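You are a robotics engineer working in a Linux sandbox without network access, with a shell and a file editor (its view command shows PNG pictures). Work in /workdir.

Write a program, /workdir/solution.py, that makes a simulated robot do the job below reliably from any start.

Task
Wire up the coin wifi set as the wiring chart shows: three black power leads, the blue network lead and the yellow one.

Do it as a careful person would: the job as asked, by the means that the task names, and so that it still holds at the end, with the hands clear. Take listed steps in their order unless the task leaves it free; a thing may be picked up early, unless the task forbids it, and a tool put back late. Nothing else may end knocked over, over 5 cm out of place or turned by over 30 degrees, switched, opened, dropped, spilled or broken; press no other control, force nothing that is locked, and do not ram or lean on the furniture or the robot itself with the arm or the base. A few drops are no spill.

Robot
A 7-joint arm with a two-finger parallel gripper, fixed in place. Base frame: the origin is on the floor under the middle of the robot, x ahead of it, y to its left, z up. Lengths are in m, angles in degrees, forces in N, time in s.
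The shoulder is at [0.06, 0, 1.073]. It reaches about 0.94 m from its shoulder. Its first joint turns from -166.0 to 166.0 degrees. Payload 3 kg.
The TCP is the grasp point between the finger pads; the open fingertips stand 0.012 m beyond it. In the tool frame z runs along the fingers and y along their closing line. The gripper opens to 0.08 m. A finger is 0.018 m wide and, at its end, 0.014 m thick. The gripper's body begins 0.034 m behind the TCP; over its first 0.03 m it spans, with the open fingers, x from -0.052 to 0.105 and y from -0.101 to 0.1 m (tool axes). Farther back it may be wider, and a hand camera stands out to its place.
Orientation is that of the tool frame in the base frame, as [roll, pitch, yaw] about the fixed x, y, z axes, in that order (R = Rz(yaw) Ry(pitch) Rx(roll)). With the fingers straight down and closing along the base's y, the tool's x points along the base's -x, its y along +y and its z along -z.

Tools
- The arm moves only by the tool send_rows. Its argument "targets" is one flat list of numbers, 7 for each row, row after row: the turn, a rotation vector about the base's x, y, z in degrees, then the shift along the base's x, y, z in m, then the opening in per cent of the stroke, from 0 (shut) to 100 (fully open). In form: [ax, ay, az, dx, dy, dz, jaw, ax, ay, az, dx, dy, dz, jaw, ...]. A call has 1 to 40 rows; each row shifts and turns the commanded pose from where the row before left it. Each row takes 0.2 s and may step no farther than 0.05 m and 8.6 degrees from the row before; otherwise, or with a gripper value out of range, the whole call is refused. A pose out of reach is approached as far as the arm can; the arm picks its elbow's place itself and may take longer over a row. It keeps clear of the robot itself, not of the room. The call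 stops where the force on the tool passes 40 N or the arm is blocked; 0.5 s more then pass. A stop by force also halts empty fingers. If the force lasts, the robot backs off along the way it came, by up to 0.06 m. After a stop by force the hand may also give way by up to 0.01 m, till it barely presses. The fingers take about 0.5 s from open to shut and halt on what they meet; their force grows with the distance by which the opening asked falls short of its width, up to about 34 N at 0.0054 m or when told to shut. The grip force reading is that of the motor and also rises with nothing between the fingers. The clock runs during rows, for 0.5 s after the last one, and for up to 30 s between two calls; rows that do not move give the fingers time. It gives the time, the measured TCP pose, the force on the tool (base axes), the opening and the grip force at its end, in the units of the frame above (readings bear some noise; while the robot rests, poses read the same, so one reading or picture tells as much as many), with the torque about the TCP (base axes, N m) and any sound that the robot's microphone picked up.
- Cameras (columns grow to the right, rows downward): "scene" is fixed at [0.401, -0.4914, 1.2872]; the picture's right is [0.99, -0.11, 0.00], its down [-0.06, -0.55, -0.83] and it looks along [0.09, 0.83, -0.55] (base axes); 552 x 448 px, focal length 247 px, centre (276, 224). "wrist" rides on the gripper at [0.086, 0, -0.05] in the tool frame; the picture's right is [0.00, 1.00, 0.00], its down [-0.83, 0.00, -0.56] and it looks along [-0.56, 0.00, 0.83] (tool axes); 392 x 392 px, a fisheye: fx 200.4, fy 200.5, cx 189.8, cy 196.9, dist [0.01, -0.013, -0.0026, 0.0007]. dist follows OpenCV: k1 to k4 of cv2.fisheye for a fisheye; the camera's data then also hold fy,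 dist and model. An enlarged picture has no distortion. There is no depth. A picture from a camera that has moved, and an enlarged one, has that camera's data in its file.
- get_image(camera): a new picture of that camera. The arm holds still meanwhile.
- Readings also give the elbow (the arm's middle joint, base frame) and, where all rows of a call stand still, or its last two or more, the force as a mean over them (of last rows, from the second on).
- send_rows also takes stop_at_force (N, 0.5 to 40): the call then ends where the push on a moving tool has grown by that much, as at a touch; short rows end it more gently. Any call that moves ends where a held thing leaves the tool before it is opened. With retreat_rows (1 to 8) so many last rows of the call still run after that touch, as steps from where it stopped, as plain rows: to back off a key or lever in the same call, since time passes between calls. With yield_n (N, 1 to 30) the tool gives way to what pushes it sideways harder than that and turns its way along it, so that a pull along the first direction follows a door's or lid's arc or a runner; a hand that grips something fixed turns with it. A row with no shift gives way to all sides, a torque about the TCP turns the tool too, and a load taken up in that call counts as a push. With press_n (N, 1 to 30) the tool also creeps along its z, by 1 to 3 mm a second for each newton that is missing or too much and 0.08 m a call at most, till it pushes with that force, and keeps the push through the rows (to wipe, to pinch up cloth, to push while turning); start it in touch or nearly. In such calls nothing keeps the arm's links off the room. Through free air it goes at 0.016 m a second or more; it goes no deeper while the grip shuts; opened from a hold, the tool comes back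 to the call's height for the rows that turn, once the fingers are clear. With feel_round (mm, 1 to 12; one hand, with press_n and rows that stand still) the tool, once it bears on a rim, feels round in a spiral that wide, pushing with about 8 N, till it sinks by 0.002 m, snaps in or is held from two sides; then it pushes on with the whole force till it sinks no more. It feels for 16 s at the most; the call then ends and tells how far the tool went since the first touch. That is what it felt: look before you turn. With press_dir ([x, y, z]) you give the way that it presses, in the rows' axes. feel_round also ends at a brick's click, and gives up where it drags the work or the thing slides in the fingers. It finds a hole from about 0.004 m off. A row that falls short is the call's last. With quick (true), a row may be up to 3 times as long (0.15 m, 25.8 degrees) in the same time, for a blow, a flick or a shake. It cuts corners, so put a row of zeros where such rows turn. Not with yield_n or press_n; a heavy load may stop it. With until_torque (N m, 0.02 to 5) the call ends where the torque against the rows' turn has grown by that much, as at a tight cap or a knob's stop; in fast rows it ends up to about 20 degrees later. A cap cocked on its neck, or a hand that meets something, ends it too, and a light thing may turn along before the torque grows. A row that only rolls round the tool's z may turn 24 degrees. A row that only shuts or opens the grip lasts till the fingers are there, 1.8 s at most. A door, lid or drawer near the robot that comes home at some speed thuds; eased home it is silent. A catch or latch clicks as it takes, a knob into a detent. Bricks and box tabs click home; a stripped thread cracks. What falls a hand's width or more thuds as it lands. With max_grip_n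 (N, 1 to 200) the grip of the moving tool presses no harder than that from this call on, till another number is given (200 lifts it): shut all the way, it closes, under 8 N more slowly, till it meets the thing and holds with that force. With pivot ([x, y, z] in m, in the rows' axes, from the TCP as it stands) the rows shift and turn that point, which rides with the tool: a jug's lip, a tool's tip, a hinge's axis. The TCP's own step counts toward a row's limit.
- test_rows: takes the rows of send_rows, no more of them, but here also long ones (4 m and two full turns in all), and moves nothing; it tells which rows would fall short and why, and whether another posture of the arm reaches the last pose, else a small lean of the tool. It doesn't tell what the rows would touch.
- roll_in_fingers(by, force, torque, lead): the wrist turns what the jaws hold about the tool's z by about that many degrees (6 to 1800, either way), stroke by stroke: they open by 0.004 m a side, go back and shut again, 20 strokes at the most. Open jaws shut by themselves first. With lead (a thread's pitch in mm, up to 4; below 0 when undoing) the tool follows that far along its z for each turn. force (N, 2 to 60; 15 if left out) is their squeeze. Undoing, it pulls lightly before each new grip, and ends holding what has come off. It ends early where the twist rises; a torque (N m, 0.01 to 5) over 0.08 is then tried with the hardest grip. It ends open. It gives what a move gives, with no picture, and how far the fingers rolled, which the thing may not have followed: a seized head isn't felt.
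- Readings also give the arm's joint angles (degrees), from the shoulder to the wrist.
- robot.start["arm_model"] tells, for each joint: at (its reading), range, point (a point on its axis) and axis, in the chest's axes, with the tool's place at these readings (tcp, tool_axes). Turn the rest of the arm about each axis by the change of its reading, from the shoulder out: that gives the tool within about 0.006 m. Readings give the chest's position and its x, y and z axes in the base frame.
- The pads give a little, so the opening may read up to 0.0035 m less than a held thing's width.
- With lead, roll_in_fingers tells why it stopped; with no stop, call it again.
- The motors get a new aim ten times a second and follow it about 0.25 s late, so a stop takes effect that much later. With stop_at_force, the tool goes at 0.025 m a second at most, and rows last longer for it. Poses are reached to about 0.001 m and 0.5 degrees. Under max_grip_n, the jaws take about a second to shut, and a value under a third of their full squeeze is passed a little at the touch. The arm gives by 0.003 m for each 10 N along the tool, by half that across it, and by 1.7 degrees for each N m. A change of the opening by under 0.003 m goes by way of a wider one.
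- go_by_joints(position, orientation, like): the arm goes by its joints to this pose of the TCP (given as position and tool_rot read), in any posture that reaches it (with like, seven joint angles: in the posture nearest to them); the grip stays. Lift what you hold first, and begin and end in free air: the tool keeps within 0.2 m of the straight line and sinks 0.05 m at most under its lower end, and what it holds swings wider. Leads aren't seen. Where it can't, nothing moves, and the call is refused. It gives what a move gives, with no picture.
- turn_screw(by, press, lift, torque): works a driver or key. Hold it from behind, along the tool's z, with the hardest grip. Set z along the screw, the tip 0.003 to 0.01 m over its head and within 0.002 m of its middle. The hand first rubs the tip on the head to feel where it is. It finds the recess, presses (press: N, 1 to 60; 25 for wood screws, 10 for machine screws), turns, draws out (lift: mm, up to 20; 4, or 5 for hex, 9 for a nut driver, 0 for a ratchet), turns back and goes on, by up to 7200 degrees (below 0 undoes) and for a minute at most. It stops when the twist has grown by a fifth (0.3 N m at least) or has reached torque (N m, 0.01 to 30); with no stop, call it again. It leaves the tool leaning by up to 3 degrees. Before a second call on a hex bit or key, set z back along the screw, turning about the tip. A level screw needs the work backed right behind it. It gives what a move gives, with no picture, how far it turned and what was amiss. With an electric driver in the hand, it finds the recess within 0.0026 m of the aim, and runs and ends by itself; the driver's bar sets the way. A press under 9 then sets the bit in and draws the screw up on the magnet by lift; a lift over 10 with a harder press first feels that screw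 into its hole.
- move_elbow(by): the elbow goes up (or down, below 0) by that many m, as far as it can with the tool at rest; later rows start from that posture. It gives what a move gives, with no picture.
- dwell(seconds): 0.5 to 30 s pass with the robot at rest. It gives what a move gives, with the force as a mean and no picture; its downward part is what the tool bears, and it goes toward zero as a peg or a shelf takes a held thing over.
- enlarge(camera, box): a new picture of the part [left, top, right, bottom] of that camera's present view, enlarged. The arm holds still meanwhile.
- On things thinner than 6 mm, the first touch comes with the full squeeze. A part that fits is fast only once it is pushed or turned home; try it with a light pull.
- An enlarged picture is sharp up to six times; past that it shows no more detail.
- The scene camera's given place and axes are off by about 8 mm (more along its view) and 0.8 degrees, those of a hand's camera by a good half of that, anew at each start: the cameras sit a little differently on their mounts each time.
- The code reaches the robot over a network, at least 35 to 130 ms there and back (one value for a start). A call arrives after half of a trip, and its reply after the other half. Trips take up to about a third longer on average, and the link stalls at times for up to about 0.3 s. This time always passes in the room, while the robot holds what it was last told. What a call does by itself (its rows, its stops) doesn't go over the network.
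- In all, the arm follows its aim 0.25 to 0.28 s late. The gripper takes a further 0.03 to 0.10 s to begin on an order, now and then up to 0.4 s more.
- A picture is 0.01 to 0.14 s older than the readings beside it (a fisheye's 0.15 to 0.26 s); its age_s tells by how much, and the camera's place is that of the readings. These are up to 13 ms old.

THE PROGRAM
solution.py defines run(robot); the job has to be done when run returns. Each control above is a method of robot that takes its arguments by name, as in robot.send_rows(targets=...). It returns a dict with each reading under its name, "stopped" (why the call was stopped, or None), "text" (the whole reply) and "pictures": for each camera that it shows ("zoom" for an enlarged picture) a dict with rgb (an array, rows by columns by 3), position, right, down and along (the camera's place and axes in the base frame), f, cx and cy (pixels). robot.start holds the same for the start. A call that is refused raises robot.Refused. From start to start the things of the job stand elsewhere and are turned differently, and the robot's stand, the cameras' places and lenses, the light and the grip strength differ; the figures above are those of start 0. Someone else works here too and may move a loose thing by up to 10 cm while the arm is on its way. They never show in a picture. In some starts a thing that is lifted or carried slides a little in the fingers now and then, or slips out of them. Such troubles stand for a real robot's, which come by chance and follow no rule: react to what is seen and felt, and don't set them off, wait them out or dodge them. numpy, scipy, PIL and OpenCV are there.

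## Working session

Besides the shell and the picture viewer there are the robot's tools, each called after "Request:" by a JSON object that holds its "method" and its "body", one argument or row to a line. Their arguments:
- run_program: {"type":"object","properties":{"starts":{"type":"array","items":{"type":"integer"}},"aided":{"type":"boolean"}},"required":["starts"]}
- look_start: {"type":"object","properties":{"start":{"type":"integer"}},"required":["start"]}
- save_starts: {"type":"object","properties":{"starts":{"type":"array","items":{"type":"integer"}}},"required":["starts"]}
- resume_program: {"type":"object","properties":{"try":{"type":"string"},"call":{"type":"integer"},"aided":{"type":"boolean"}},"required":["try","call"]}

Start 0 reads:
clock: 0.0
position: [0.2157, 0.3082, 1.0393]
tool_rot: [-180.0, 0.0, -180.0]
contact_force: [-0.6, -0.1, 0.2]
ft_torque: [-0.01, 0.02, 0.03]
finger_gap: 0.0798
grip_force: 0.0
joint angles: [62.6, -34.7, 0.6, 156.7, 0.4, 58.1, 62.9]
elbow: [0.0076, -0.0976, 1.381]
chest position: [0.0, 0.0001, 1.0729]
chest axes: [[1.0, 0.0, 0.0], [0.0, 1.0, 0.0], [0.0, 0.0, 1.0]]
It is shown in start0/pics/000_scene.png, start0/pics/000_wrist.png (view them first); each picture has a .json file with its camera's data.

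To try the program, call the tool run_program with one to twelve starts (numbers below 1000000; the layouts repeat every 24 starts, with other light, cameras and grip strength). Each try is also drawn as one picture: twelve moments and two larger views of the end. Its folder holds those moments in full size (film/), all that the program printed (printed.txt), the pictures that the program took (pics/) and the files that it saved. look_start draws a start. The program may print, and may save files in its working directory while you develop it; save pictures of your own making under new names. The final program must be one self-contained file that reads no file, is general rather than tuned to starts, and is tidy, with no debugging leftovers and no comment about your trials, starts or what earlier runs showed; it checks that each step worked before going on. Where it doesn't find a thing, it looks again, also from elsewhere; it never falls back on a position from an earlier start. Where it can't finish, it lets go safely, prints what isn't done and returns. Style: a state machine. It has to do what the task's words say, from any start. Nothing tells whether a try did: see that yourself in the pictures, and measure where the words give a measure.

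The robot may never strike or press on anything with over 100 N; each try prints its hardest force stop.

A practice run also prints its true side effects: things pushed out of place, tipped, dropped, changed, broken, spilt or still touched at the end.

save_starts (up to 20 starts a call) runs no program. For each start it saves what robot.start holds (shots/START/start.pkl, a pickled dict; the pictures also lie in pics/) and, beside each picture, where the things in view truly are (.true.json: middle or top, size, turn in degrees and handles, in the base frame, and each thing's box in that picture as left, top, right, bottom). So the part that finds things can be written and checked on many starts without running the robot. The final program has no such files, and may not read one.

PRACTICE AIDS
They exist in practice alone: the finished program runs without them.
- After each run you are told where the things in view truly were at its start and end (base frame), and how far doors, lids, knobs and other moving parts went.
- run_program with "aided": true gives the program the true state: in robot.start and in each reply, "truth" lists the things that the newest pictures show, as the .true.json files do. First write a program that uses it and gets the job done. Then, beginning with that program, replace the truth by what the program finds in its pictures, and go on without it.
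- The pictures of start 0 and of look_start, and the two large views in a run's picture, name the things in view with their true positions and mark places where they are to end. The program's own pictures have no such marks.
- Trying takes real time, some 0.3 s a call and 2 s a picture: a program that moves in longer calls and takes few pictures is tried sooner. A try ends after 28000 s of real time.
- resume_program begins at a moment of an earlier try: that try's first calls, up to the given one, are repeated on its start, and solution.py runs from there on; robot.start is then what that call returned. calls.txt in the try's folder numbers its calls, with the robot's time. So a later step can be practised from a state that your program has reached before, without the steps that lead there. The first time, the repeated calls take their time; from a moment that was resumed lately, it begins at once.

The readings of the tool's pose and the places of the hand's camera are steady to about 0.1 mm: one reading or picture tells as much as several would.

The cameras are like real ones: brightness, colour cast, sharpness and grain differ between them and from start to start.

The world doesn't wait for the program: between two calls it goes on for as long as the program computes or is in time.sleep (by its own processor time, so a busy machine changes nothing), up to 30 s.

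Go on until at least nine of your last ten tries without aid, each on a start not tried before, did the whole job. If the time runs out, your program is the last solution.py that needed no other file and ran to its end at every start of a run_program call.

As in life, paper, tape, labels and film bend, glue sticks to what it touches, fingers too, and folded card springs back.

```bash
cd /workdir; ls -laR . | head -50; cat start0/pics/*.json; nproc; free -g; python3 -c "import cv2, scipy, numpy; print(cv2.__version__, scipy.__version__, numpy.__version__)"
```

```text
.:
total 16
drwxr-xr-x  4 agent agent 4096 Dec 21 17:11 .
drwxr-xr-x 22 root  root  4096 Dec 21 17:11 ..
drwxr-xr-x  2 agent agent 4096 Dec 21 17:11 pics
drwxr-xr-x  3 agent agent 4096 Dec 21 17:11 start0

./pics:
total 8
drwxr-xr-x 2 agent agent 4096 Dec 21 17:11 .
drwxr-xr-x 4 agent agent 4096 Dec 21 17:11 ..

./start0:
total 12
drwxr-xr-x 3 agent agent 4096 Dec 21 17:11 .
drwxr-xr-x 4 agent agent 4096 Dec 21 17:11 ..
drwxr-xr-x 2 agent agent 4096 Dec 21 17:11 pics

./start0/pics:
total 552
drwxr-xr-x 2 agent agent   4096 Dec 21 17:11 .
drwxr-xr-x 3 agent agent   4096 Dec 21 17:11 ..
-rw-r--r-- 1 agent agent    197 Jan  1  1970 000_scene.json
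-rw-r--r-- 1 agent agent 315555 Jan  1  1970 000_scene.png
-rw-r--r-- 1 agent agent    270 Jan  1  1970 000_wrist.json
-rw-r--r-- 1 agent agent 225444 Jan  1  1970 000_wrist.png
{"position": [0.401, -0.4914, 1.2872], "right": [0.9938, -0.1108, 0.0], "down": [-0.0611, -0.5482, -0.8341], "along": [0.0925, 0.829, -0.5516], "f": 247.1, "cx": 276.0, "cy": 224.0, "age_s": 0.116}{"position": [0.1287, 0.3073, 1.0894], "right": [0.0006, 1.0, 0.0002], "down": [0.8269, -0.0006, 0.5624], "along": [0.5624, -0.0001, -0.8269], "f": 200.4, "cx": 189.8, "cy": 196.9, "fy": 200.5, "dist": [0.01, -0.013, -0.0026, 0.0007], "model": "fisheye", "age_s": 0.199}2
               total        used        free      shared  buff/cache   available
Mem:               3           0           3           0           0           3
Swap:              0           0           0
4.12.0 1.16.1 2.3.5
```

View /workdir/start0/pics/000_scene.png

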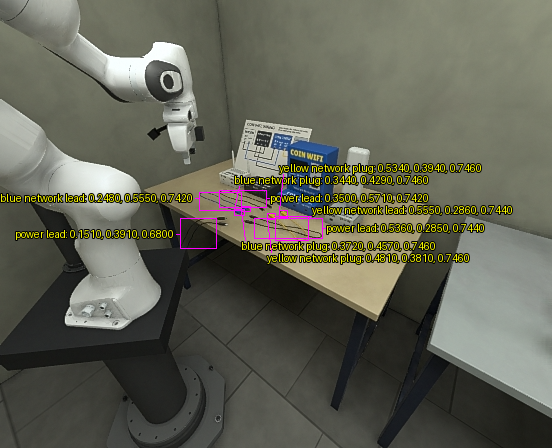

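View /workdir/start0/pics/000_wrist.png

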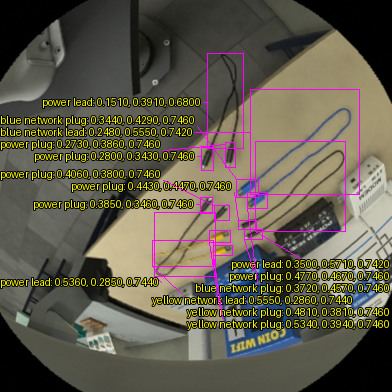

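Request:
{"method": "save_starts", "body": {
  "starts": [0,1,2,3,4,5,6,7,8,9,10,11,12,13,14,15,16,17,18,19]
}}

```text
shots/0: start.pkl, pics/000_scene.true.json, pics/000_wrist.true.json
shots/1: start.pkl, pics/000_scene.true.json, pics/000_wrist.true.json
shots/2: start.pkl, pics/000_scene.true.json, pics/000_wrist.true.json
shots/3: start.pkl, pics/000_scene.true.json, pics/000_wrist.true.json
shots/4: start.pkl, pics/000_scene.true.json, pics/000_wrist.true.json
shots/5: start.pkl, pics/000_scene.true.json, pics/000_wrist.true.json
shots/6: start.pkl, pics/000_scene.true.json, pics/000_wrist.true.json
shots/7: start.pkl, pics/000_scene.true.json, pics/000_wrist.true.json
shots/8: start.pkl, pics/000_scene.true.json, pics/000_wrist.true.json
shots/9: start.pkl, pics/000_scene.true.json, pics/000_wrist.true.json
shots/10: start.pkl, pics/000_scene.true.json, pics/000_wrist.true.json
shots/11: start.pkl, pics/000_scene.true.json, pics/000_wrist.true.json
shots/12: start.pkl, pics/000_scene.true.json, pics/000_wrist.true.json
shots/13: start.pkl, pics/000_scene.true.json, pics/000_wrist.true.json
shots/14: start.pkl, pics/000_scene.true.json, pics/000_wrist.true.json
shots/15: start.pkl, pics/000_scene.true.json, pics/000_wrist.true.json
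shots/16: start.pkl, pics/000_scene.true.json, pics/000_wrist.true.json
shots/17: start.pkl, pics/000_scene.true.json, pics/000_wrist.true.json
shots/18: start.pkl, pics/000_scene.true.json, pics/000_wrist.true.json
shots/19: start.pkl, pics/000_scene.true.json, pics/000_wrist.true.json
```

Request:
{"method": "save_starts", "body": {
  "starts": [20,21,22,23]
}}

```text
shots/20: start.pkl, pics/000_scene.true.json, pics/000_wrist.true.json
shots/21: start.pkl, pics/000_scene.true.json, pics/000_wrist.true.json
shots/22: start.pkl, pics/000_scene.true.json, pics/000_wrist.true.json
shots/23: start.pkl, pics/000_scene.true.json, pics/000_wrist.true.json
```

```bash
cd /workdir; ls shots/0 shots/0/pics; cat shots/0/pics/000_scene.true.json; echo; cat shots/0/pics/000_wrist.true.json; echo; python3 -c "
import pickle
d=pickle.load(open('shots/0/start.pkl','rb'))
for k,v in d.items():
    if k=='pictures':
        for c,p in v.items(): print(c,{a:(b if a!='rgb' else b.shape) for a,b in p.items()})
    else: print(k,v)
"
```

```text
shots/0:
pics
start.pkl

shots/0/pics:
000_scene.json
000_scene.png
000_scene.true.json
000_wrist.json
000_wrist.png
000_wrist.true.json
{"time_s": 0.0, "things": [{"name": "power lead", "centre": [0.35, 0.571, 0.742], "corners": [[0.467, 0.485, 0.746], [0.267, 0.664, 0.742], [0.248, 0.641, 0.742], [0.432, 0.465, 0.746]], "top_z": 0.746, "box": [219, 190, 266, 207]}, {"name": "power plug", "centre": [0.443, 0.447, 0.746], "size": [0.012, 0.012, 0.046], "yaw": -149.0, "tilt": 90, "foot_top_z": [0.74, 0.752]}, {"name": "power plug", "centre": [0.477, 0.467, 0.746], "size": [0.012, 0.012, 0.046], "yaw": -149.0, "tilt": 90, "foot_top_z": [0.74, 0.752]}, {"name": "power lead", "centre": [0.536, 0.285, 0.744], "corners": [[0.651, 0.238, 0.742], [0.424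, 0.369, 0.746], [0.404, 0.336, 0.746], [0.642, 0.213, 0.744]], "top_z": 0.748, "box": [254, 218, 322, 238]}, {"name": "power plug", "centre": [0.385, 0.346, 0.746], "size": [0.012, 0.012, 0.046], "yaw": 63.0, "tilt": 90, "foot_top_z": [0.739, 0.753]}, {"name": "power plug", "centre": [0.406, 0.38, 0.746], "size": [0.012, 0.012, 0.046], "yaw": 58.0, "tilt": 90, "foot_top_z": [0.739, 0.753]}, {"name": "power lead", "centre": [0.151, 0.391, 0.68], "corners": [[0.252, 0.387, 0.746], [0.093, 0.416, 0.58], [0.076, 0.388, 0.594], [0.26, 0.349, 0.746]], "top_z": 0.747, "box": [180, 218, 216, 248]}, {"name": "power plug", "centre": [0.28, 0.343, 0.746], "size": [0.012, 0.012, 0.046], "yaw": 73.0, "tilt": 90, "foot_top_z": [0.739, 0.753]}, {"name": "power plug", "centre": [0.273, 0.386, 0.746], "size": [0.012, 0.012, 0.046], "yaw": 86.0, "tilt": 90, "foot_top_z": [0.738, 0.754]}, {"name": "blue network lead", "centre": [0.248, 0.555, 0.742], "corners": [[0.356, 0.473, 0.746], [0.171, 0.651, 0.742], [0.153, 0.635, 0.742], [0.327, 0.445, 0.746]], "top_z": 0.746, "box": [199, 192, 241, 210]}, {"name": "blue network plug", "centre": [0.344, 0.429, 0.746], "size": [0.015, 0.012, 0.05], "yaw": -136.0, "tilt": 90, "foot_top_z": [0.74, 0.752], "box": [234, 209, 244, 215]}, {"name": "blue network plug", "centre": [0.372, 0.457, 0.746], "size": [0.015, 0.012, 0.05], "yaw": -136.0, "tilt": 90, "foot_top_z": [0.74, 0.752], "box": [241, 206, 250, 211]}, {"name": "yellow network lead", "centre": [0.555, 0.286, 0.744], "corners": [[0.545, 0.374, 0.746], [0.492, 0.361, 0.747], [0.566, 0.212, 0.742], [0.599, 0.226, 0.743]], "top_z": 0.747, "box": [275, 216, 308, 240]}, {"name": "yellow network plug", "centre": [0.481, 0.381, 0.746], "size": [0.015, 0.012, 0.05], "yaw": 29.0, "tilt": 88, "foot_top_z":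 [0.74, 0.753], "box": [267, 213, 275, 219]}, {"name": "yellow network plug", "centre": [0.534, 0.394, 0.746], "size": [0.015, 0.012, 0.05], "yaw": 28.0, "tilt": 90, "foot_top_z": [0.74, 0.752], "box": [279, 210, 287, 217]}]}
{"time_s": 0.0, "things": [{"name": "power lead", "centre": [0.35, 0.571, 0.742], "corners": [[0.467, 0.485, 0.746], [0.267, 0.664, 0.742], [0.248, 0.641, 0.742], [0.432, 0.465, 0.746]], "top_z": 0.746, "box": [255, 141, 345, 231]}, {"name": "power plug", "centre": [0.443, 0.447, 0.746], "size": [0.012, 0.012, 0.046], "yaw": -149.0, "tilt": 90, "foot_top_z": [0.74, 0.752], "box": [238, 220, 256, 229]}, {"name": "power plug", "centre": [0.477, 0.467, 0.746], "size": [0.012, 0.012, 0.046], "yaw": -149.0, "tilt": 90, "foot_top_z": [0.74, 0.752], "box": [244, 229, 262, 239]}, {"name": "power lead", "centre": [0.536, 0.285, 0.744], "corners": [[0.651, 0.238, 0.742], [0.424, 0.369, 0.746], [0.404, 0.336, 0.746], [0.642, 0.213, 0.744]], "top_z": 0.748, "box": [154, 212, 215, 276]}, {"name": "power plug", "centre": [0.385, 0.346, 0.746], "size": [0.012, 0.012, 0.046], "yaw": 63.0, "tilt": 90, "foot_top_z": [0.739, 0.753], "box": [200, 197, 212, 213]}, {"name": "power plug", "centre": [0.406, 0.38, 0.746], "size": [0.012, 0.012, 0.046], "yaw": 58.0, "tilt": 90, "foot_top_z": [0.739, 0.753], "box": [214, 205, 229, 220]}, {"name": "power lead", "centre": [0.151, 0.391, 0.68], "corners": [[0.252, 0.387, 0.746], [0.093, 0.416, 0.58], [0.076, 0.388, 0.594], [0.26, 0.349, 0.746]], "top_z": 0.747, "box": [207, 53, 243, 148]}, {"name": "power plug", "centre": [0.28, 0.343, 0.746], "size": [0.012, 0.012, 0.046], "yaw": 73.0, "tilt": 90, "foot_top_z": [0.739, 0.753], "box": [201, 147, 213, 170]}, {"name": "power plug", "centre": [0.273, 0.386, 0.746], "size": [0.012,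 0.012, 0.046], "yaw": 86.0, "tilt": 90, "foot_top_z": [0.738, 0.754], "box": [225, 142, 235, 167]}, {"name": "blue network lead", "centre": [0.248, 0.555, 0.742], "corners": [[0.356, 0.473, 0.746], [0.171, 0.651, 0.742], [0.153, 0.635, 0.742], [0.327, 0.445, 0.746]], "top_z": 0.746, "box": [250, 89, 359, 194]}, {"name": "blue network plug", "centre": [0.344, 0.429, 0.746], "size": [0.015, 0.012, 0.05], "yaw": -136.0, "tilt": 90, "foot_top_z": [0.74, 0.752], "box": [236, 179, 258, 197]}, {"name": "blue network plug", "centre": [0.372, 0.457, 0.746], "size": [0.015, 0.012, 0.05], "yaw": -136.0, "tilt": 90, "foot_top_z": [0.74, 0.752], "box": [247, 192, 267, 208]}, {"name": "yellow network lead", "centre": [0.555, 0.286, 0.744], "corners": [[0.545, 0.374, 0.746], [0.492, 0.361, 0.747], [0.566, 0.212, 0.742], [0.599, 0.226, 0.743]], "top_z": 0.747, "box": [152, 240, 213, 266]}, {"name": "yellow network plug", "centre": [0.481, 0.381, 0.746], "size": [0.015, 0.012, 0.05], "yaw": 29.0, "tilt": 88, "foot_top_z": [0.74, 0.753], "box": [209, 230, 230, 242]}, {"name": "yellow network plug", "centre": [0.534, 0.394, 0.746], "size": [0.015, 0.012, 0.05], "yaw": 28.0, "tilt": 90, "foot_top_z": [0.74, 0.752], "box": [213, 245, 232, 255]}]}
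stopped None
text clock: 0.0
position: [0.2157, 0.3082, 1.0393]
tool_rot: [-180.0, 0.0, -180.0]
contact_force: [-0.6, -0.1, 0.2]
ft_torque: [-0.01, 0.02, 0.03]
finger_gap: 0.0798
grip_force: 0.0
joint angles: [62.6, -34.7, 0.6, 156.7, 0.4, 58.1, 62.9]
elbow: [0.0076, -0.0976, 1.381]
chest position: [0.0, 0.0001, 1.0729]
chest axes: [[1.0, 0.0, 0.0], [0.0, 1.0, 0.0], [0.0, 0.0, 1.0]]
clock 0.0
position [0.2157, 0.3082, 1.0393]
tool_rot [-180.0, 0.0, -180.0]
contact_force [-0.6, -0.1, 0.2]
ft_torque [-0.01, 0.02, 0.03]
finger_gap 0.0798
grip_force 0.0
joint angles [62.6, -34.7, 0.6, 156.7, 0.4, 58.1, 62.9]
elbow [0.0076, -0.0976, 1.381]
chest position [0.0, 0.0001, 1.0729]
chest axes [[1.0, 0.0, 0.0], [0.0, 1.0, 0.0], [0.0, 0.0, 1.0]]
scene {'position': array([ 0.401 , -0.4914,  1.2872]), 'right': array([ 0.9938, -0.1108,  0.    ]), 'down': array([-0.0611, -0.5482, -0.8341]), 'along': array([ 0.0925,  0.829 , -0.5516]), 'f': 247.1, 'cx': 276.0, 'cy': 224.0, 'age_s': 0.116, 'rgb': (448, 552, 3)}
wrist {'position': array([0.1287, 0.3073, 1.0894]), 'right': array([6.e-04, 1.e+00, 2.e-04]), 'down': array([ 8.269e-01, -6.000e-04,  5.624e-01]), 'along': array([ 5.624e-01, -1.000e-04, -8.269e-01]), 'f': 200.4, 'cx': 189.8, 'cy': 196.9, 'fy': 200.5, 'dist': array([ 0.01  , -0.013 , -0.0026,  0.0007]), 'model': 'fisheye', 'age_s': 0.199, 'rgb': (392, 392, 3)}
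arm_model {'at': [62.59, -34.74, 0.61, 156.68, 0.41, 58.06, 62.87], 'range': [[-164.0, 164.0], [-99.0, 99.0], [-164.0, 164.0], [6.0, 174.0], [-164.0, 164.0], [-33.0, 179.0], [-209.0, 119.0]], 'point': [[0.06, 0.0, 0.0], [0.06, 0.0, 0.0], [-0.0229, -0.1598, 0.2597], [0.0075, -0.0993, 0.3067], [0.1755, 0.2299, 0.1735], [0.1755, 0.2299, 0.1735], [0.2156, 0.3082, 0.0665]], 'axis': [[0.0, 0.0, 1.0], [-0.8877, 0.4604, 0.0], [-0.2623, -0.5058, 0.8218], [-0.8917, 0.4526, -0.0061], [0.3869, 0.7552, -0.5291], [-0.89, 0.456, 0.0001], [-0.0001, 0.0, -1.0]], 'slides': [False, False, False, False, False, False, False], 'tcp': [0.2156, 0.3082, -0.0335], 'tool_axes': [[-1.0, 0.0001, 0.0001], [0.0001, 1.0, 0.0], [-0.0001, 0.0, -1.0]]}
```

```bash
cd /workdir; mkdir -p v; python3 -c "
from PIL import Image
import numpy as np
im=Image.open('shots/0/pics/000_scene.png').crop((140,100,420,290)).resize((1400,950),Image.LANCZOS); im.save('v/a.png')
im=Image.open('shots/0/pics/000_wrist.png').resize((1176,1176),Image.LANCZOS); im.save('v/b.png')
W=Image.new('RGB',(392*4,392*3))
for i in range(12): W.paste(Image.open(f'shots/{i}/pics/000_wrist.png'),(392*(i%4),392*(i//4)))
W.save('v/c.png')
W=Image.new('RGB',(552*3,448*4))
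for i in range(12): W.paste(Image.open(f'shots/{i}/pics/000_scene.png'),(552*(i%3),448*(i//3)))
W.save('v/d.png')
"
```

```text
(no output)
```

View /workdir/v/a.png

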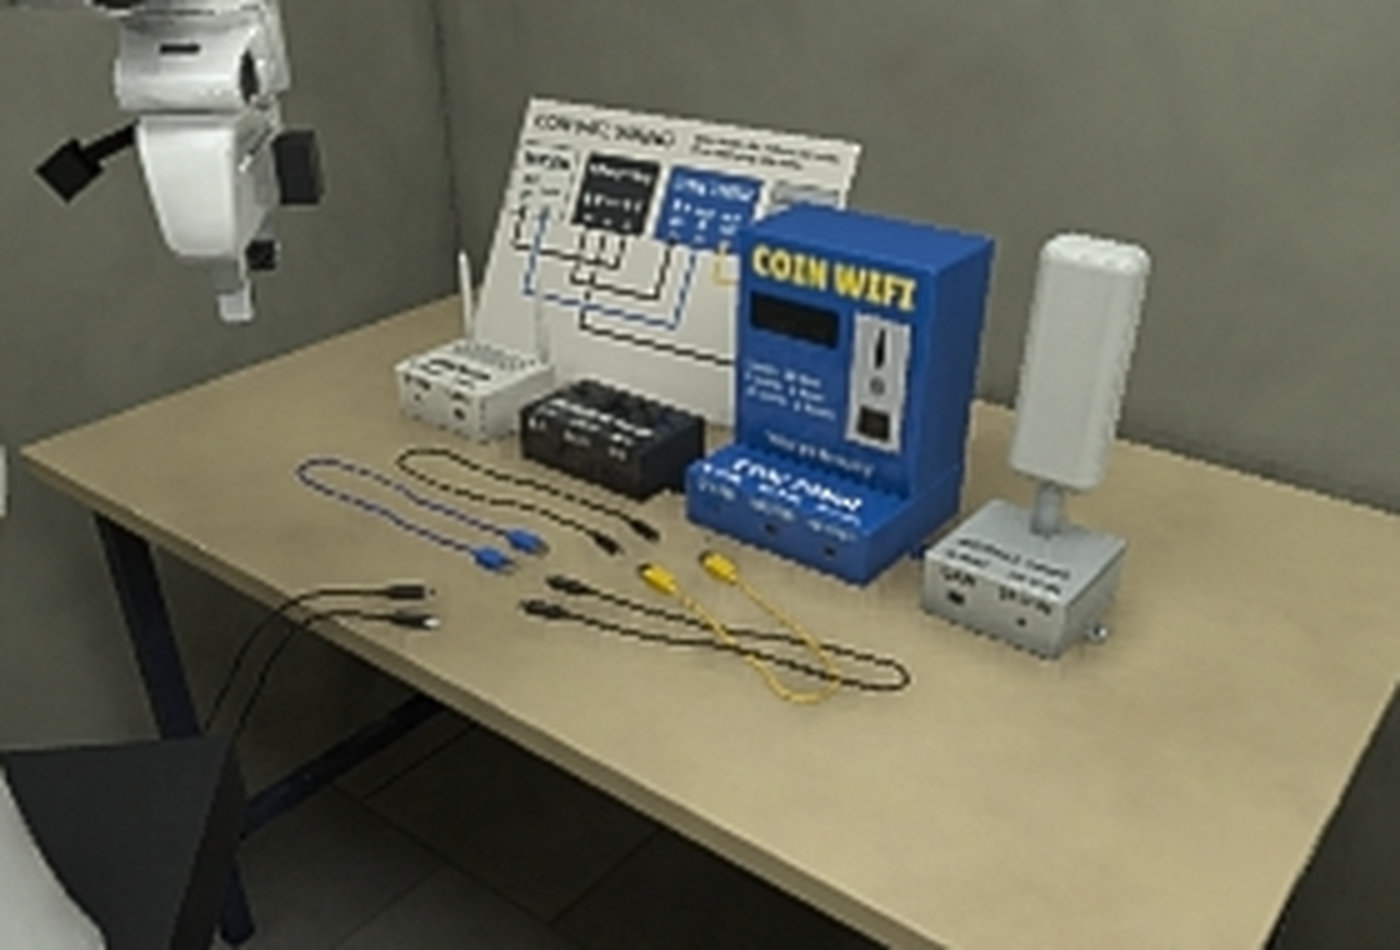

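View /workdir/v/b.png

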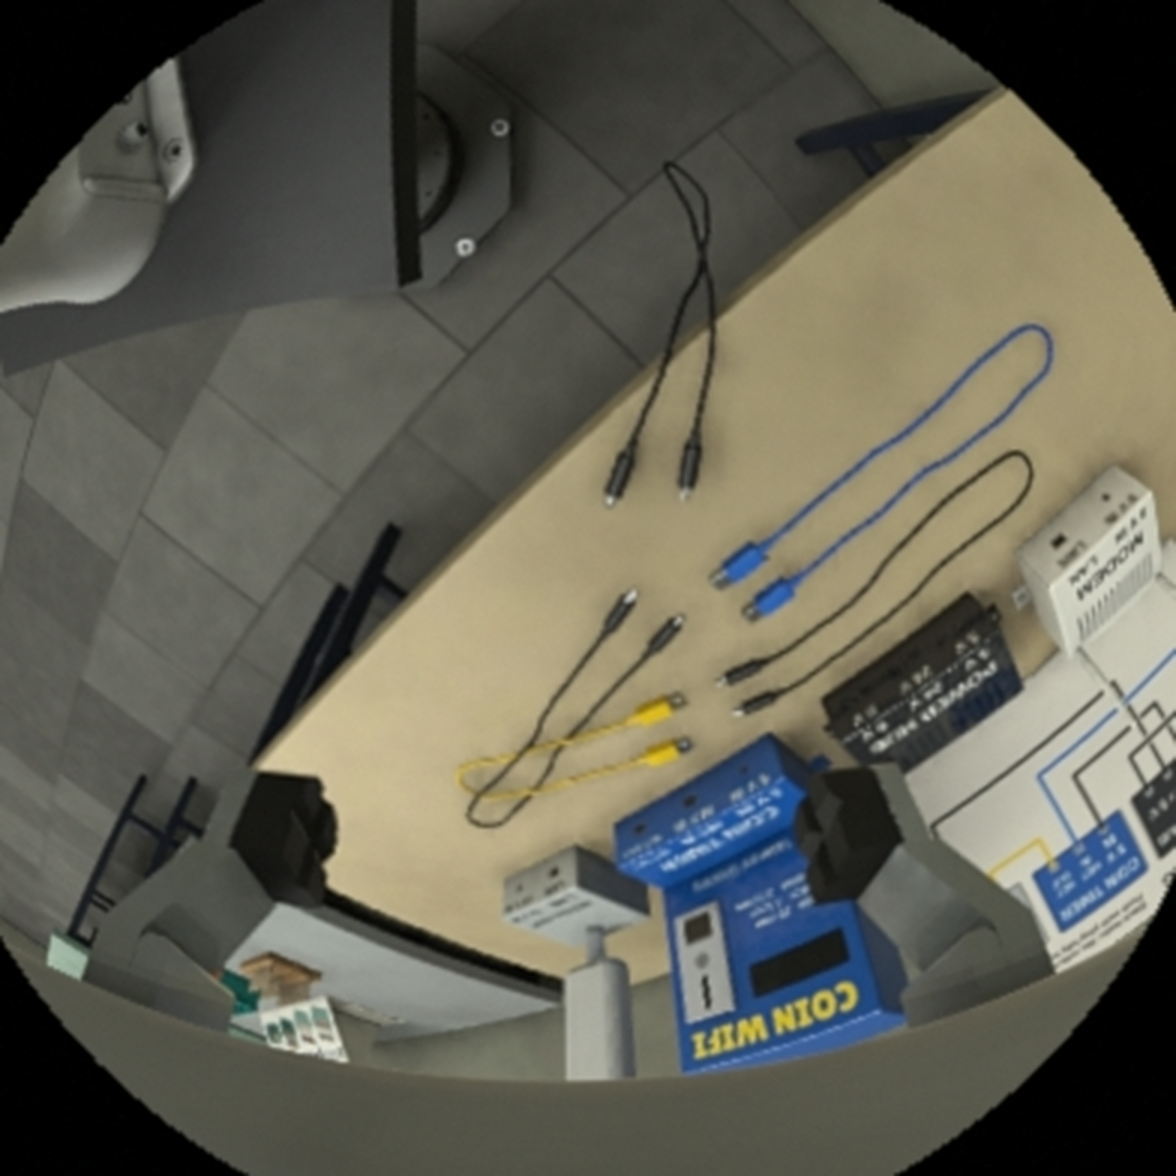

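View /workdir/v/d.png

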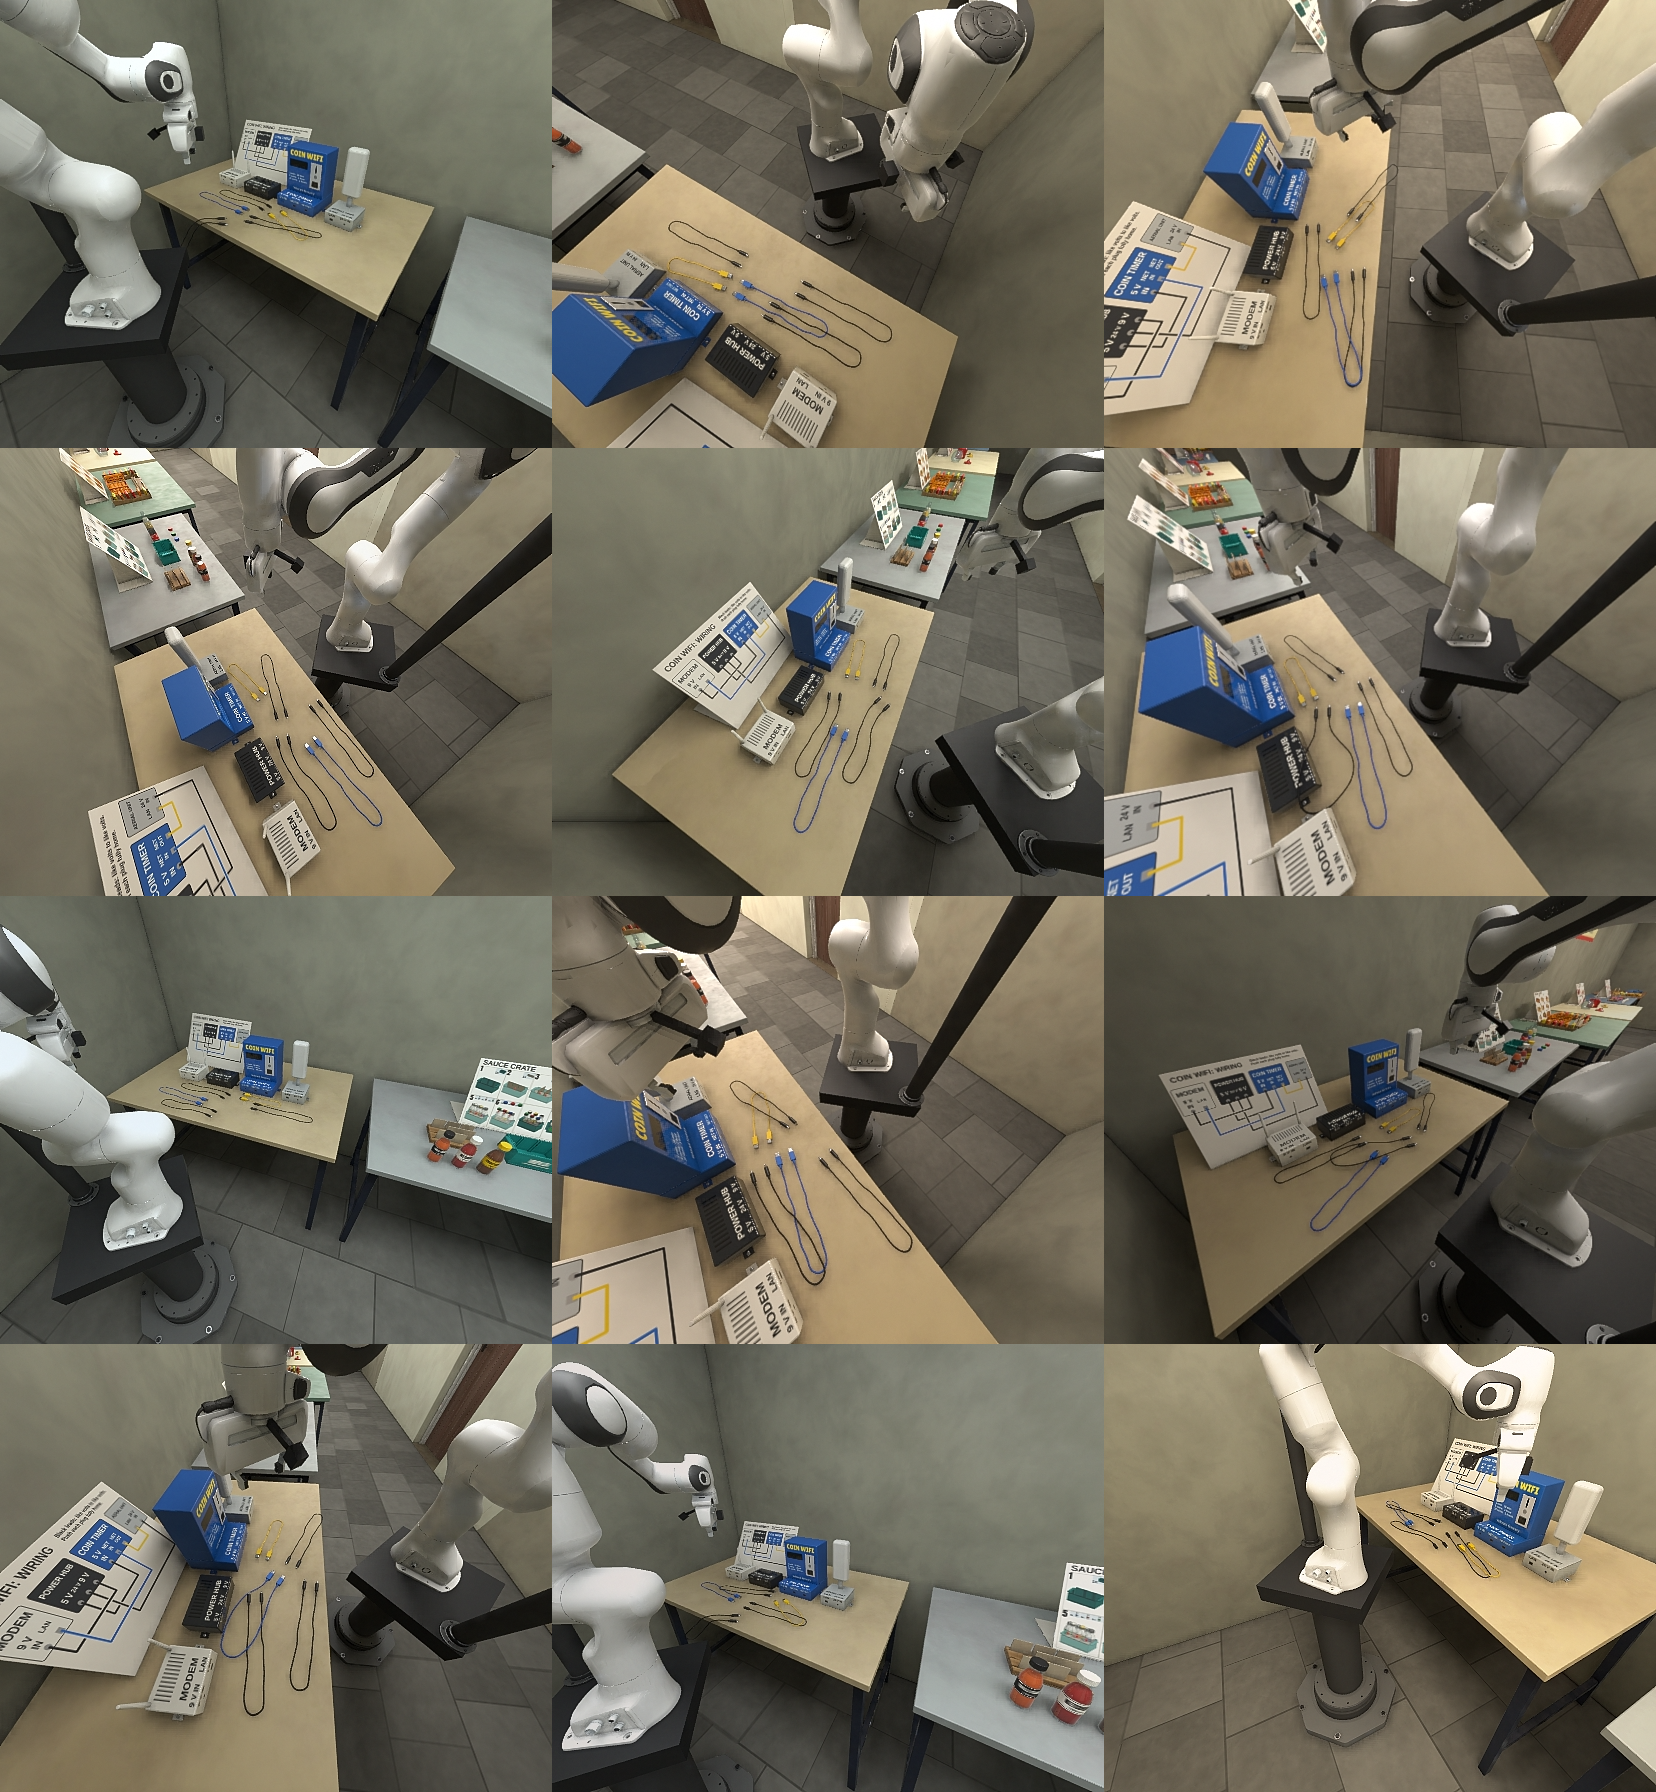

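View /workdir/v/c.png

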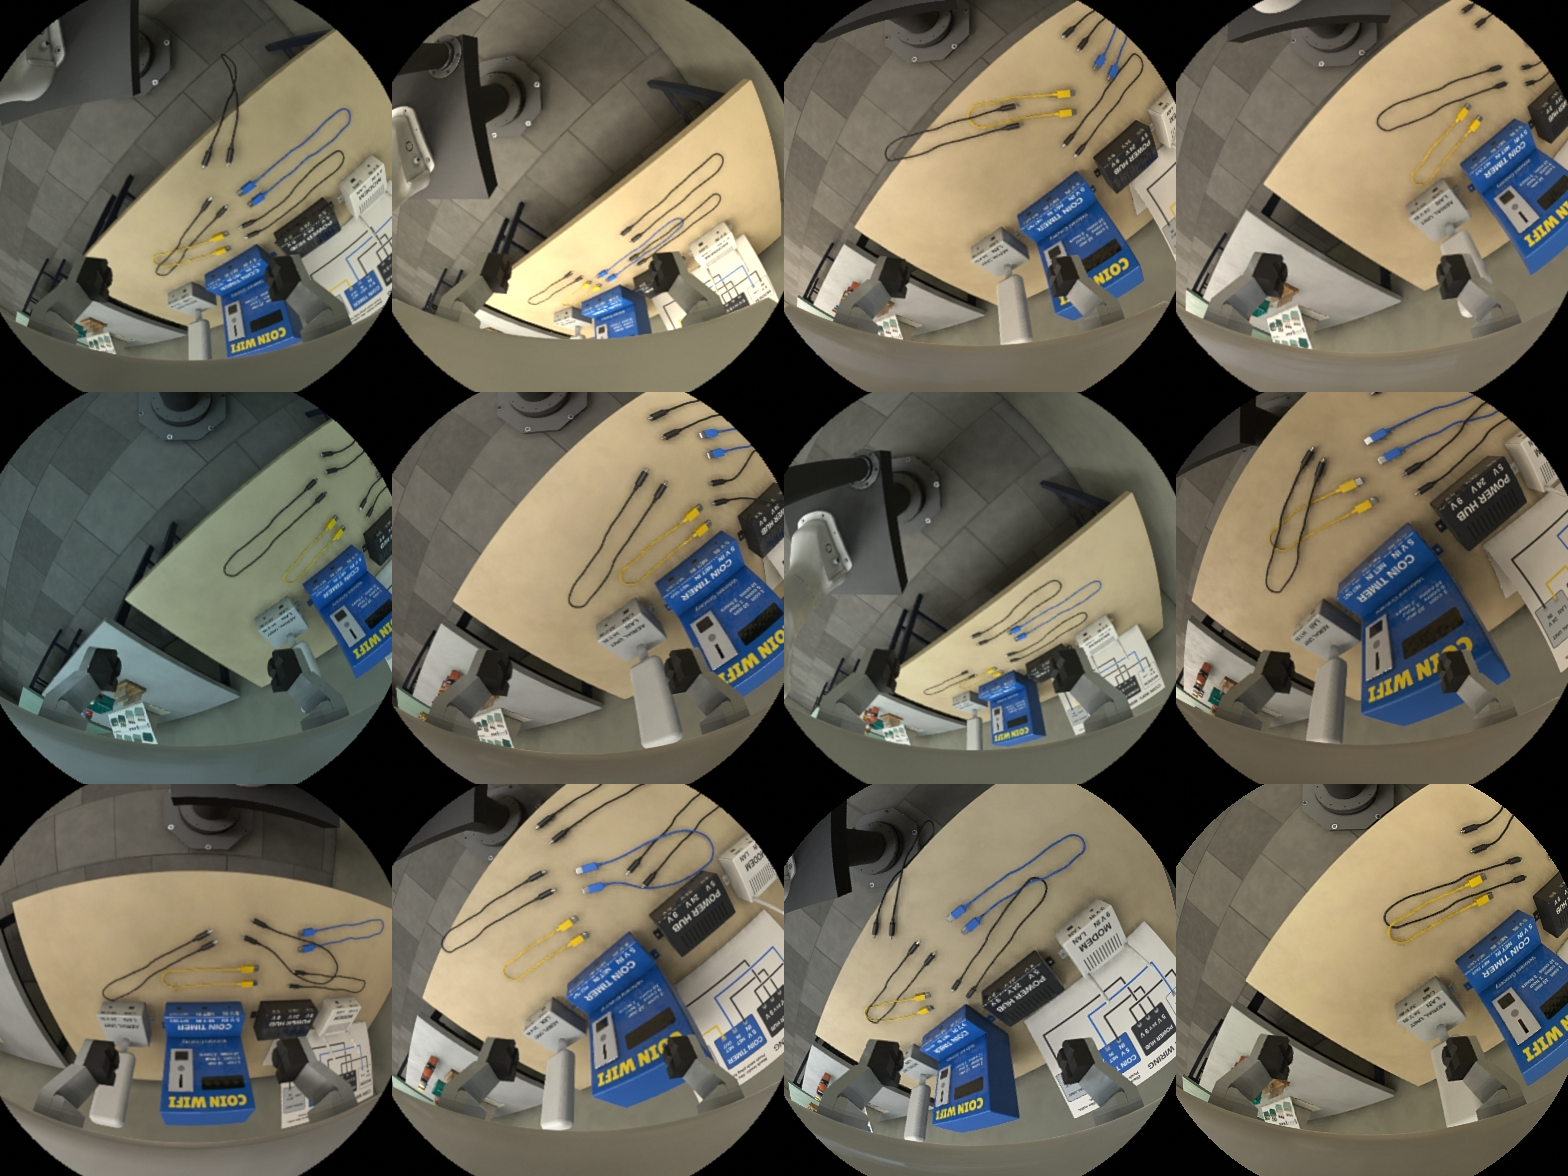

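```bash
cd /workdir; python3 -c "
import pickle,json
import numpy as np
names=set()
for i in range(24):
    d=pickle.load(open(f'shots/{i}/start.pkl','rb'))
    t=json.load(open(f'shots/{i}/pics/000_wrist.true.json'))['things']
    t2=json.load(open(f'shots/{i}/pics/000_scene.true.json'))['things']
    for a in t+t2: names.add(a['name'])
    P=np.array([a['centre'] for a in t+t2 if 'plug' in a['name']])
    w=d['pictures']['wrist']
    print(i,d['position'],d['tool_rot'],d['chest position'],'plugs',P.mean(0).round(3),len(t),len(t2),'f',w['f'],w['cx'],w['cy'],d['pictures']['scene']['position'].round(2), d['joint angles'])
print(names)
"
```

```text
0 [0.2157, 0.3082, 1.0393] [-180.0, 0.0, -180.0] [0.0, 0.0001, 1.0729] plugs [0.399 0.403 0.746] 15 15 f 200.4 189.8 196.9 [ 0.4  -0.49  1.29] [62.6, -34.7, 0.6, 156.7, 0.4, 58.1, 62.9]
1 [0.0063, 0.4265, 1.0397] [180.0, 0.0, -179.9] [-0.0, -0.0, 1.0729] plugs [0.414 0.504 0.746] 15 15 f 200.4 189.8 196.9 [0.22 0.65 1.44] [52.4, -24.8, 42.8, 142.4, 19.6, 57.9, 81.7]
2 [0.4154, 0.2506, 1.0798] [-180.0, 0.0, 180.0] [-0.0, -0.0001, 1.073] plugs [0.343 0.435 0.746] 15 15 f 200.4 189.8 196.9 [0.05 0.5  1.44] [33.2, -19.9, 1.9, 138.4, 0.7, 61.5, 34.6]
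3 [0.3785, 0.1685, 1.0962] [-180.0, 0.0, 180.0] [0.0001, -0.0002, 1.0729] plugs [0.216 0.462 0.746] 15 15 f 200.4 189.8 196.9 [0.22 0.65 1.44] [25.5, -34.9, 2.1, 148.2, 1.3, 66.7, 26.7]
4 [0.4705, 0.0562, 1.1068] [-180.0, 0.0, 180.0] [-0.0001, 0.0, 1.073] plugs [0.378 0.428 0.746] 15 15 f 200.4 189.8 196.9 [0.06 0.65 1.44] [6.4, -24.9, 1.3, 138.9, 0.6, 66.0, 7.3]
5 [0.5135, 0.2026, 1.0393] [-180.0, 0.0, -180.0] [-0.0001, 0.0, 1.073] plugs [0.417 0.392 0.746] 15 15 f 200.4 189.8 196.9 [0.22 0.64 1.28] [23.8, -6.6, 0.2, 131.2, 0.0, 55.4, 24.0]
6 [-0.0583, 0.4048, 1.1053] [-180.0, 0.0, 180.0] [0.0, -0.0001, 1.0729] plugs [0.392 0.493 0.746] 10 10 f 200.4 189.8 196.9 [ 0.22 -0.49  1.45] [75.1, -26.8, 27.9, 137.5, 13.2, 67.1, 95.1]
7 [0.3367, 0.4474, 1.0451] [180.0, 0.0, -180.0] [-0.0, 0.0, 1.0731] plugs [0.214 0.453 0.746] 15 15 f 200.4 189.8 196.9 [0.05 0.64 1.28] [56.5, -2.1, 1.7, 125.1, 0.1, 57.0, 58.2]
8 [0.3705, -0.0956, 1.0744] [180.0, 0.0, 180.0] [-0.0001, -0.0002, 1.0731] plugs [0.477 0.066 0.746] 15 15 f 200.4 189.8 196.9 [0.06 0.49 1.29] [-6.2, -42.0, -9.9, 155.6, -7.3, 66.1, -10.7]
9 [0.3593, 0.4293, 1.0774] [180.0, 0.0, 180.0] [0.0001, 0.0001, 1.0728] plugs [0.307 0.422 0.746] 15 15 f 200.4 189.8 196.9 [0.05 0.65 1.28] [54.6, -4.4, 0.5, 122.8, 0.0, 61.6, 55.1]
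10 [0.2002, 0.5099, 1.0735] [180.0, 0.0, 180.0] [0.0001, 0.0, 1.0729] plugs [0.326 0.414 0.746] 15 15 f 200.4 189.8 196.9 [ 0.4  -0.49  1.29] [74.6, -3.2, 0.1, 122.0, 0.0, 61.2, 74.6]
11 [0.4746, 0.1005, 1.0436] [-180.0, 0.0, 180.0] [0.0, 0.0001, 1.0731] plugs [0.33  0.375 0.746] 14 14 f 200.4 189.8 196.9 [ 0.4  -0.64  1.29] [13.6, -19.0, 0.0, 143.3, 0.0, 55.7, 13.6]
12 [0.0457, 0.5161, 1.1057] [-180.0, 0.0, -180.0] [0.0001, -0.0, 1.0729] plugs [0.246 0.482 0.746] 15 15 f 200.4 189.8 196.9 [0.22 0.65 1.44] [62.7, -7.7, 27.7, 121.2, 3.9, 65.7, 88.5]
13 [0.477, 0.0887, 1.0598] [180.0, 0.0, 180.0] [0.0, -0.0002, 1.073] plugs [0.346 0.443 0.746] 15 15 f 200.4 189.8 196.9 [0.4  0.65 1.44] [11.6, -20.2, 0.4, 141.9, 0.2, 58.4, 11.9]
14 [-0.012, 0.3869, 1.0512] [180.0, 0.0, 180.0] [-0.0001, -0.0, 1.0731] plugs [0.362 0.47  0.746] 13 13 f 200.4 189.8 196.9 [ 0.22 -0.49  1.45] [60.6, -32.5, 37.5, 147.2, 21.9, 61.4, 82.7]
15 [0.0764, 0.385, 1.0985] [180.0, 0.0, -180.0] [0.0, 0.0001, 1.0731] plugs [0.273 0.461 0.746] 15 15 f 200.4 189.8 196.9 [0.22 0.65 1.44] [71.5, -31.0, 14.3, 144.1, 8.0, 66.3, 80.6]
16 [-0.0126, 0.3869, 1.0281] [-180.0, 0.0, -180.0] [0.0, -0.0, 1.073] plugs [0.31  0.464 0.746] 15 15 f 200.4 189.8 196.9 [ 0.4  -0.64  1.45] [61.0, -30.4, 38.6, 149.3, 22.0, 57.3, 83.1]
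17 [0.3317, 0.353, 1.08] [180.0, 0.0, -179.9] [0.0002, 0.0, 1.0728] plugs [0.378 0.492 0.746] 15 15 f 200.4 189.8 196.9 [0.05 0.5  1.28] [58.2, -18.1, -5.5, 136.6, -1.9, 61.4, 53.9]
18 [-0.135, 0.4437, 1.106] [180.0, 0.0, 180.0] [0.0001, 0.0001, 1.0731] plugs [0.287 0.451 0.746] 15 15 f 200.4 189.8 196.9 [0.05 0.65 1.44] [97.3, -12.7, 15.4, 127.0, 3.7, 65.3, 110.8]
19 [0.1386, 0.4751, 1.0913] [-180.0, 0.0, -180.0] [0.0001, 0.0002, 1.0728] plugs [0.265 0.46  0.746] 15 15 f 200.4 189.8 196.9 [0.4  0.5  1.44] [77.3, -12.2, 3.1, 129.2, 0.7, 63.0, 80.0]
20 [0.396, 0.2802, 1.0612] [180.0, 0.0, 180.0] [0.0001, 0.0001, 1.0731] plugs [0.282 0.46  0.746] 15 15 f 200.4 189.8 196.9 [0.22 0.65 1.44] [37.9, -18.3, 1.9, 139.8, 0.7, 58.5, 39.3]
21 [0.4696, 0.1215, 1.0493] [180.0, 0.0, -180.0] [-0.0001, 0.0, 1.0729] plugs [0.315 0.385 0.746] 15 15 f 200.4 189.8 196.9 [0.06 0.65 1.44] [16.2, -19.3, 0.3, 142.7, 0.1, 56.6, 16.4]
22 [0.5574, -0.0278, 1.0386] [180.0, 0.0, -180.0] [-0.0001, -0.0001, 1.0734] plugs [0.467 0.246 0.746] 15 15 f 200.4 189.8 196.9 [ 0.23 -0.49  1.29] [5.5, -6.3, -8.6, 130.9, -1.1, 55.3, -2.4]
23 [0.4396, 0.2049, 1.0499] [-180.0, 0.0, -180.0] [0.0001, -0.0, 1.0729] plugs [0.392 0.467 0.746] 15 15 f 200.4 189.8 196.9 [0.06 0.5  1.28] [26.7, -18.6, 1.5, 141.9, 0.6, 56.7, 27.8]
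{'power plug', 'blue network lead', 'power lead', 'blue network plug', 'yellow network lead', 'yellow network plug'}
```

```bash
cd /workdir; mkdir -p dev; cat > solution.py <<'EOF'
import numpy as np, pickle
from scipy.spatial.transform import Rotation as Rot
def pose(r):
    return np.array(r['position']), Rot.from_euler('xyz', r['tool_rot'], degrees=True)
def down(yaw, tilt=0):
    # yaw: direction that the camera looks in (tool -x)
    return Rot.from_euler('z', yaw, degrees=True)*Rot.from_euler('y', -tilt, degrees=True)*Rot.from_euler('xyz',[180,0,180],degrees=True)
def run(robot):
    S={'r':robot.start}
    def go(p,R,jaw=100):
        p0,R0=pose(S['r'])
        rv=(R*R0.inv()).as_rotvec(degrees=True); d=np.array(p)-p0
        n=int(max(1,np.ceil(np.linalg.norm(d)/0.04),np.ceil(np.linalg.norm(rv)/8)))
        S['r']=robot.send_rows(targets=list(np.r_[rv/n,d/n,jaw])*n)
        print(S['r']['text'], list(S['r'].keys()), list(S['r']['pictures'].keys()))
    print(robot.start.get('truth'))
    def zoom(box,cam='wrist'):
        r=robot.enlarge(camera=cam,box=box)
        z=r['pictures']['zoom']
        print(r['text']); print({k:(v if k!='rgb' else v.shape) for k,v in z.items()})
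    go([0.42,0.0,0.95],down(0))
    r=robot.get_image(camera='wrist'); print(r['text'])
    zoom([100,100,290,290])
    zoom([160,200,225,265])
    go([0.45,0.3,0.95],down(0,20))
    r=robot.get_image(camera='wrist')
    zoom([100,100,290,290])
    zoom([120,170,260,310])
    for y in (0.30,0.17,0.0,-0.17):
        go([0.50,y,0.82],down(0,15))
        r=robot.get_image(camera='wrist')
        zoom([120,130,260,270])
    print(r.get('truth'))
EOF
```

```text
(no output)
```

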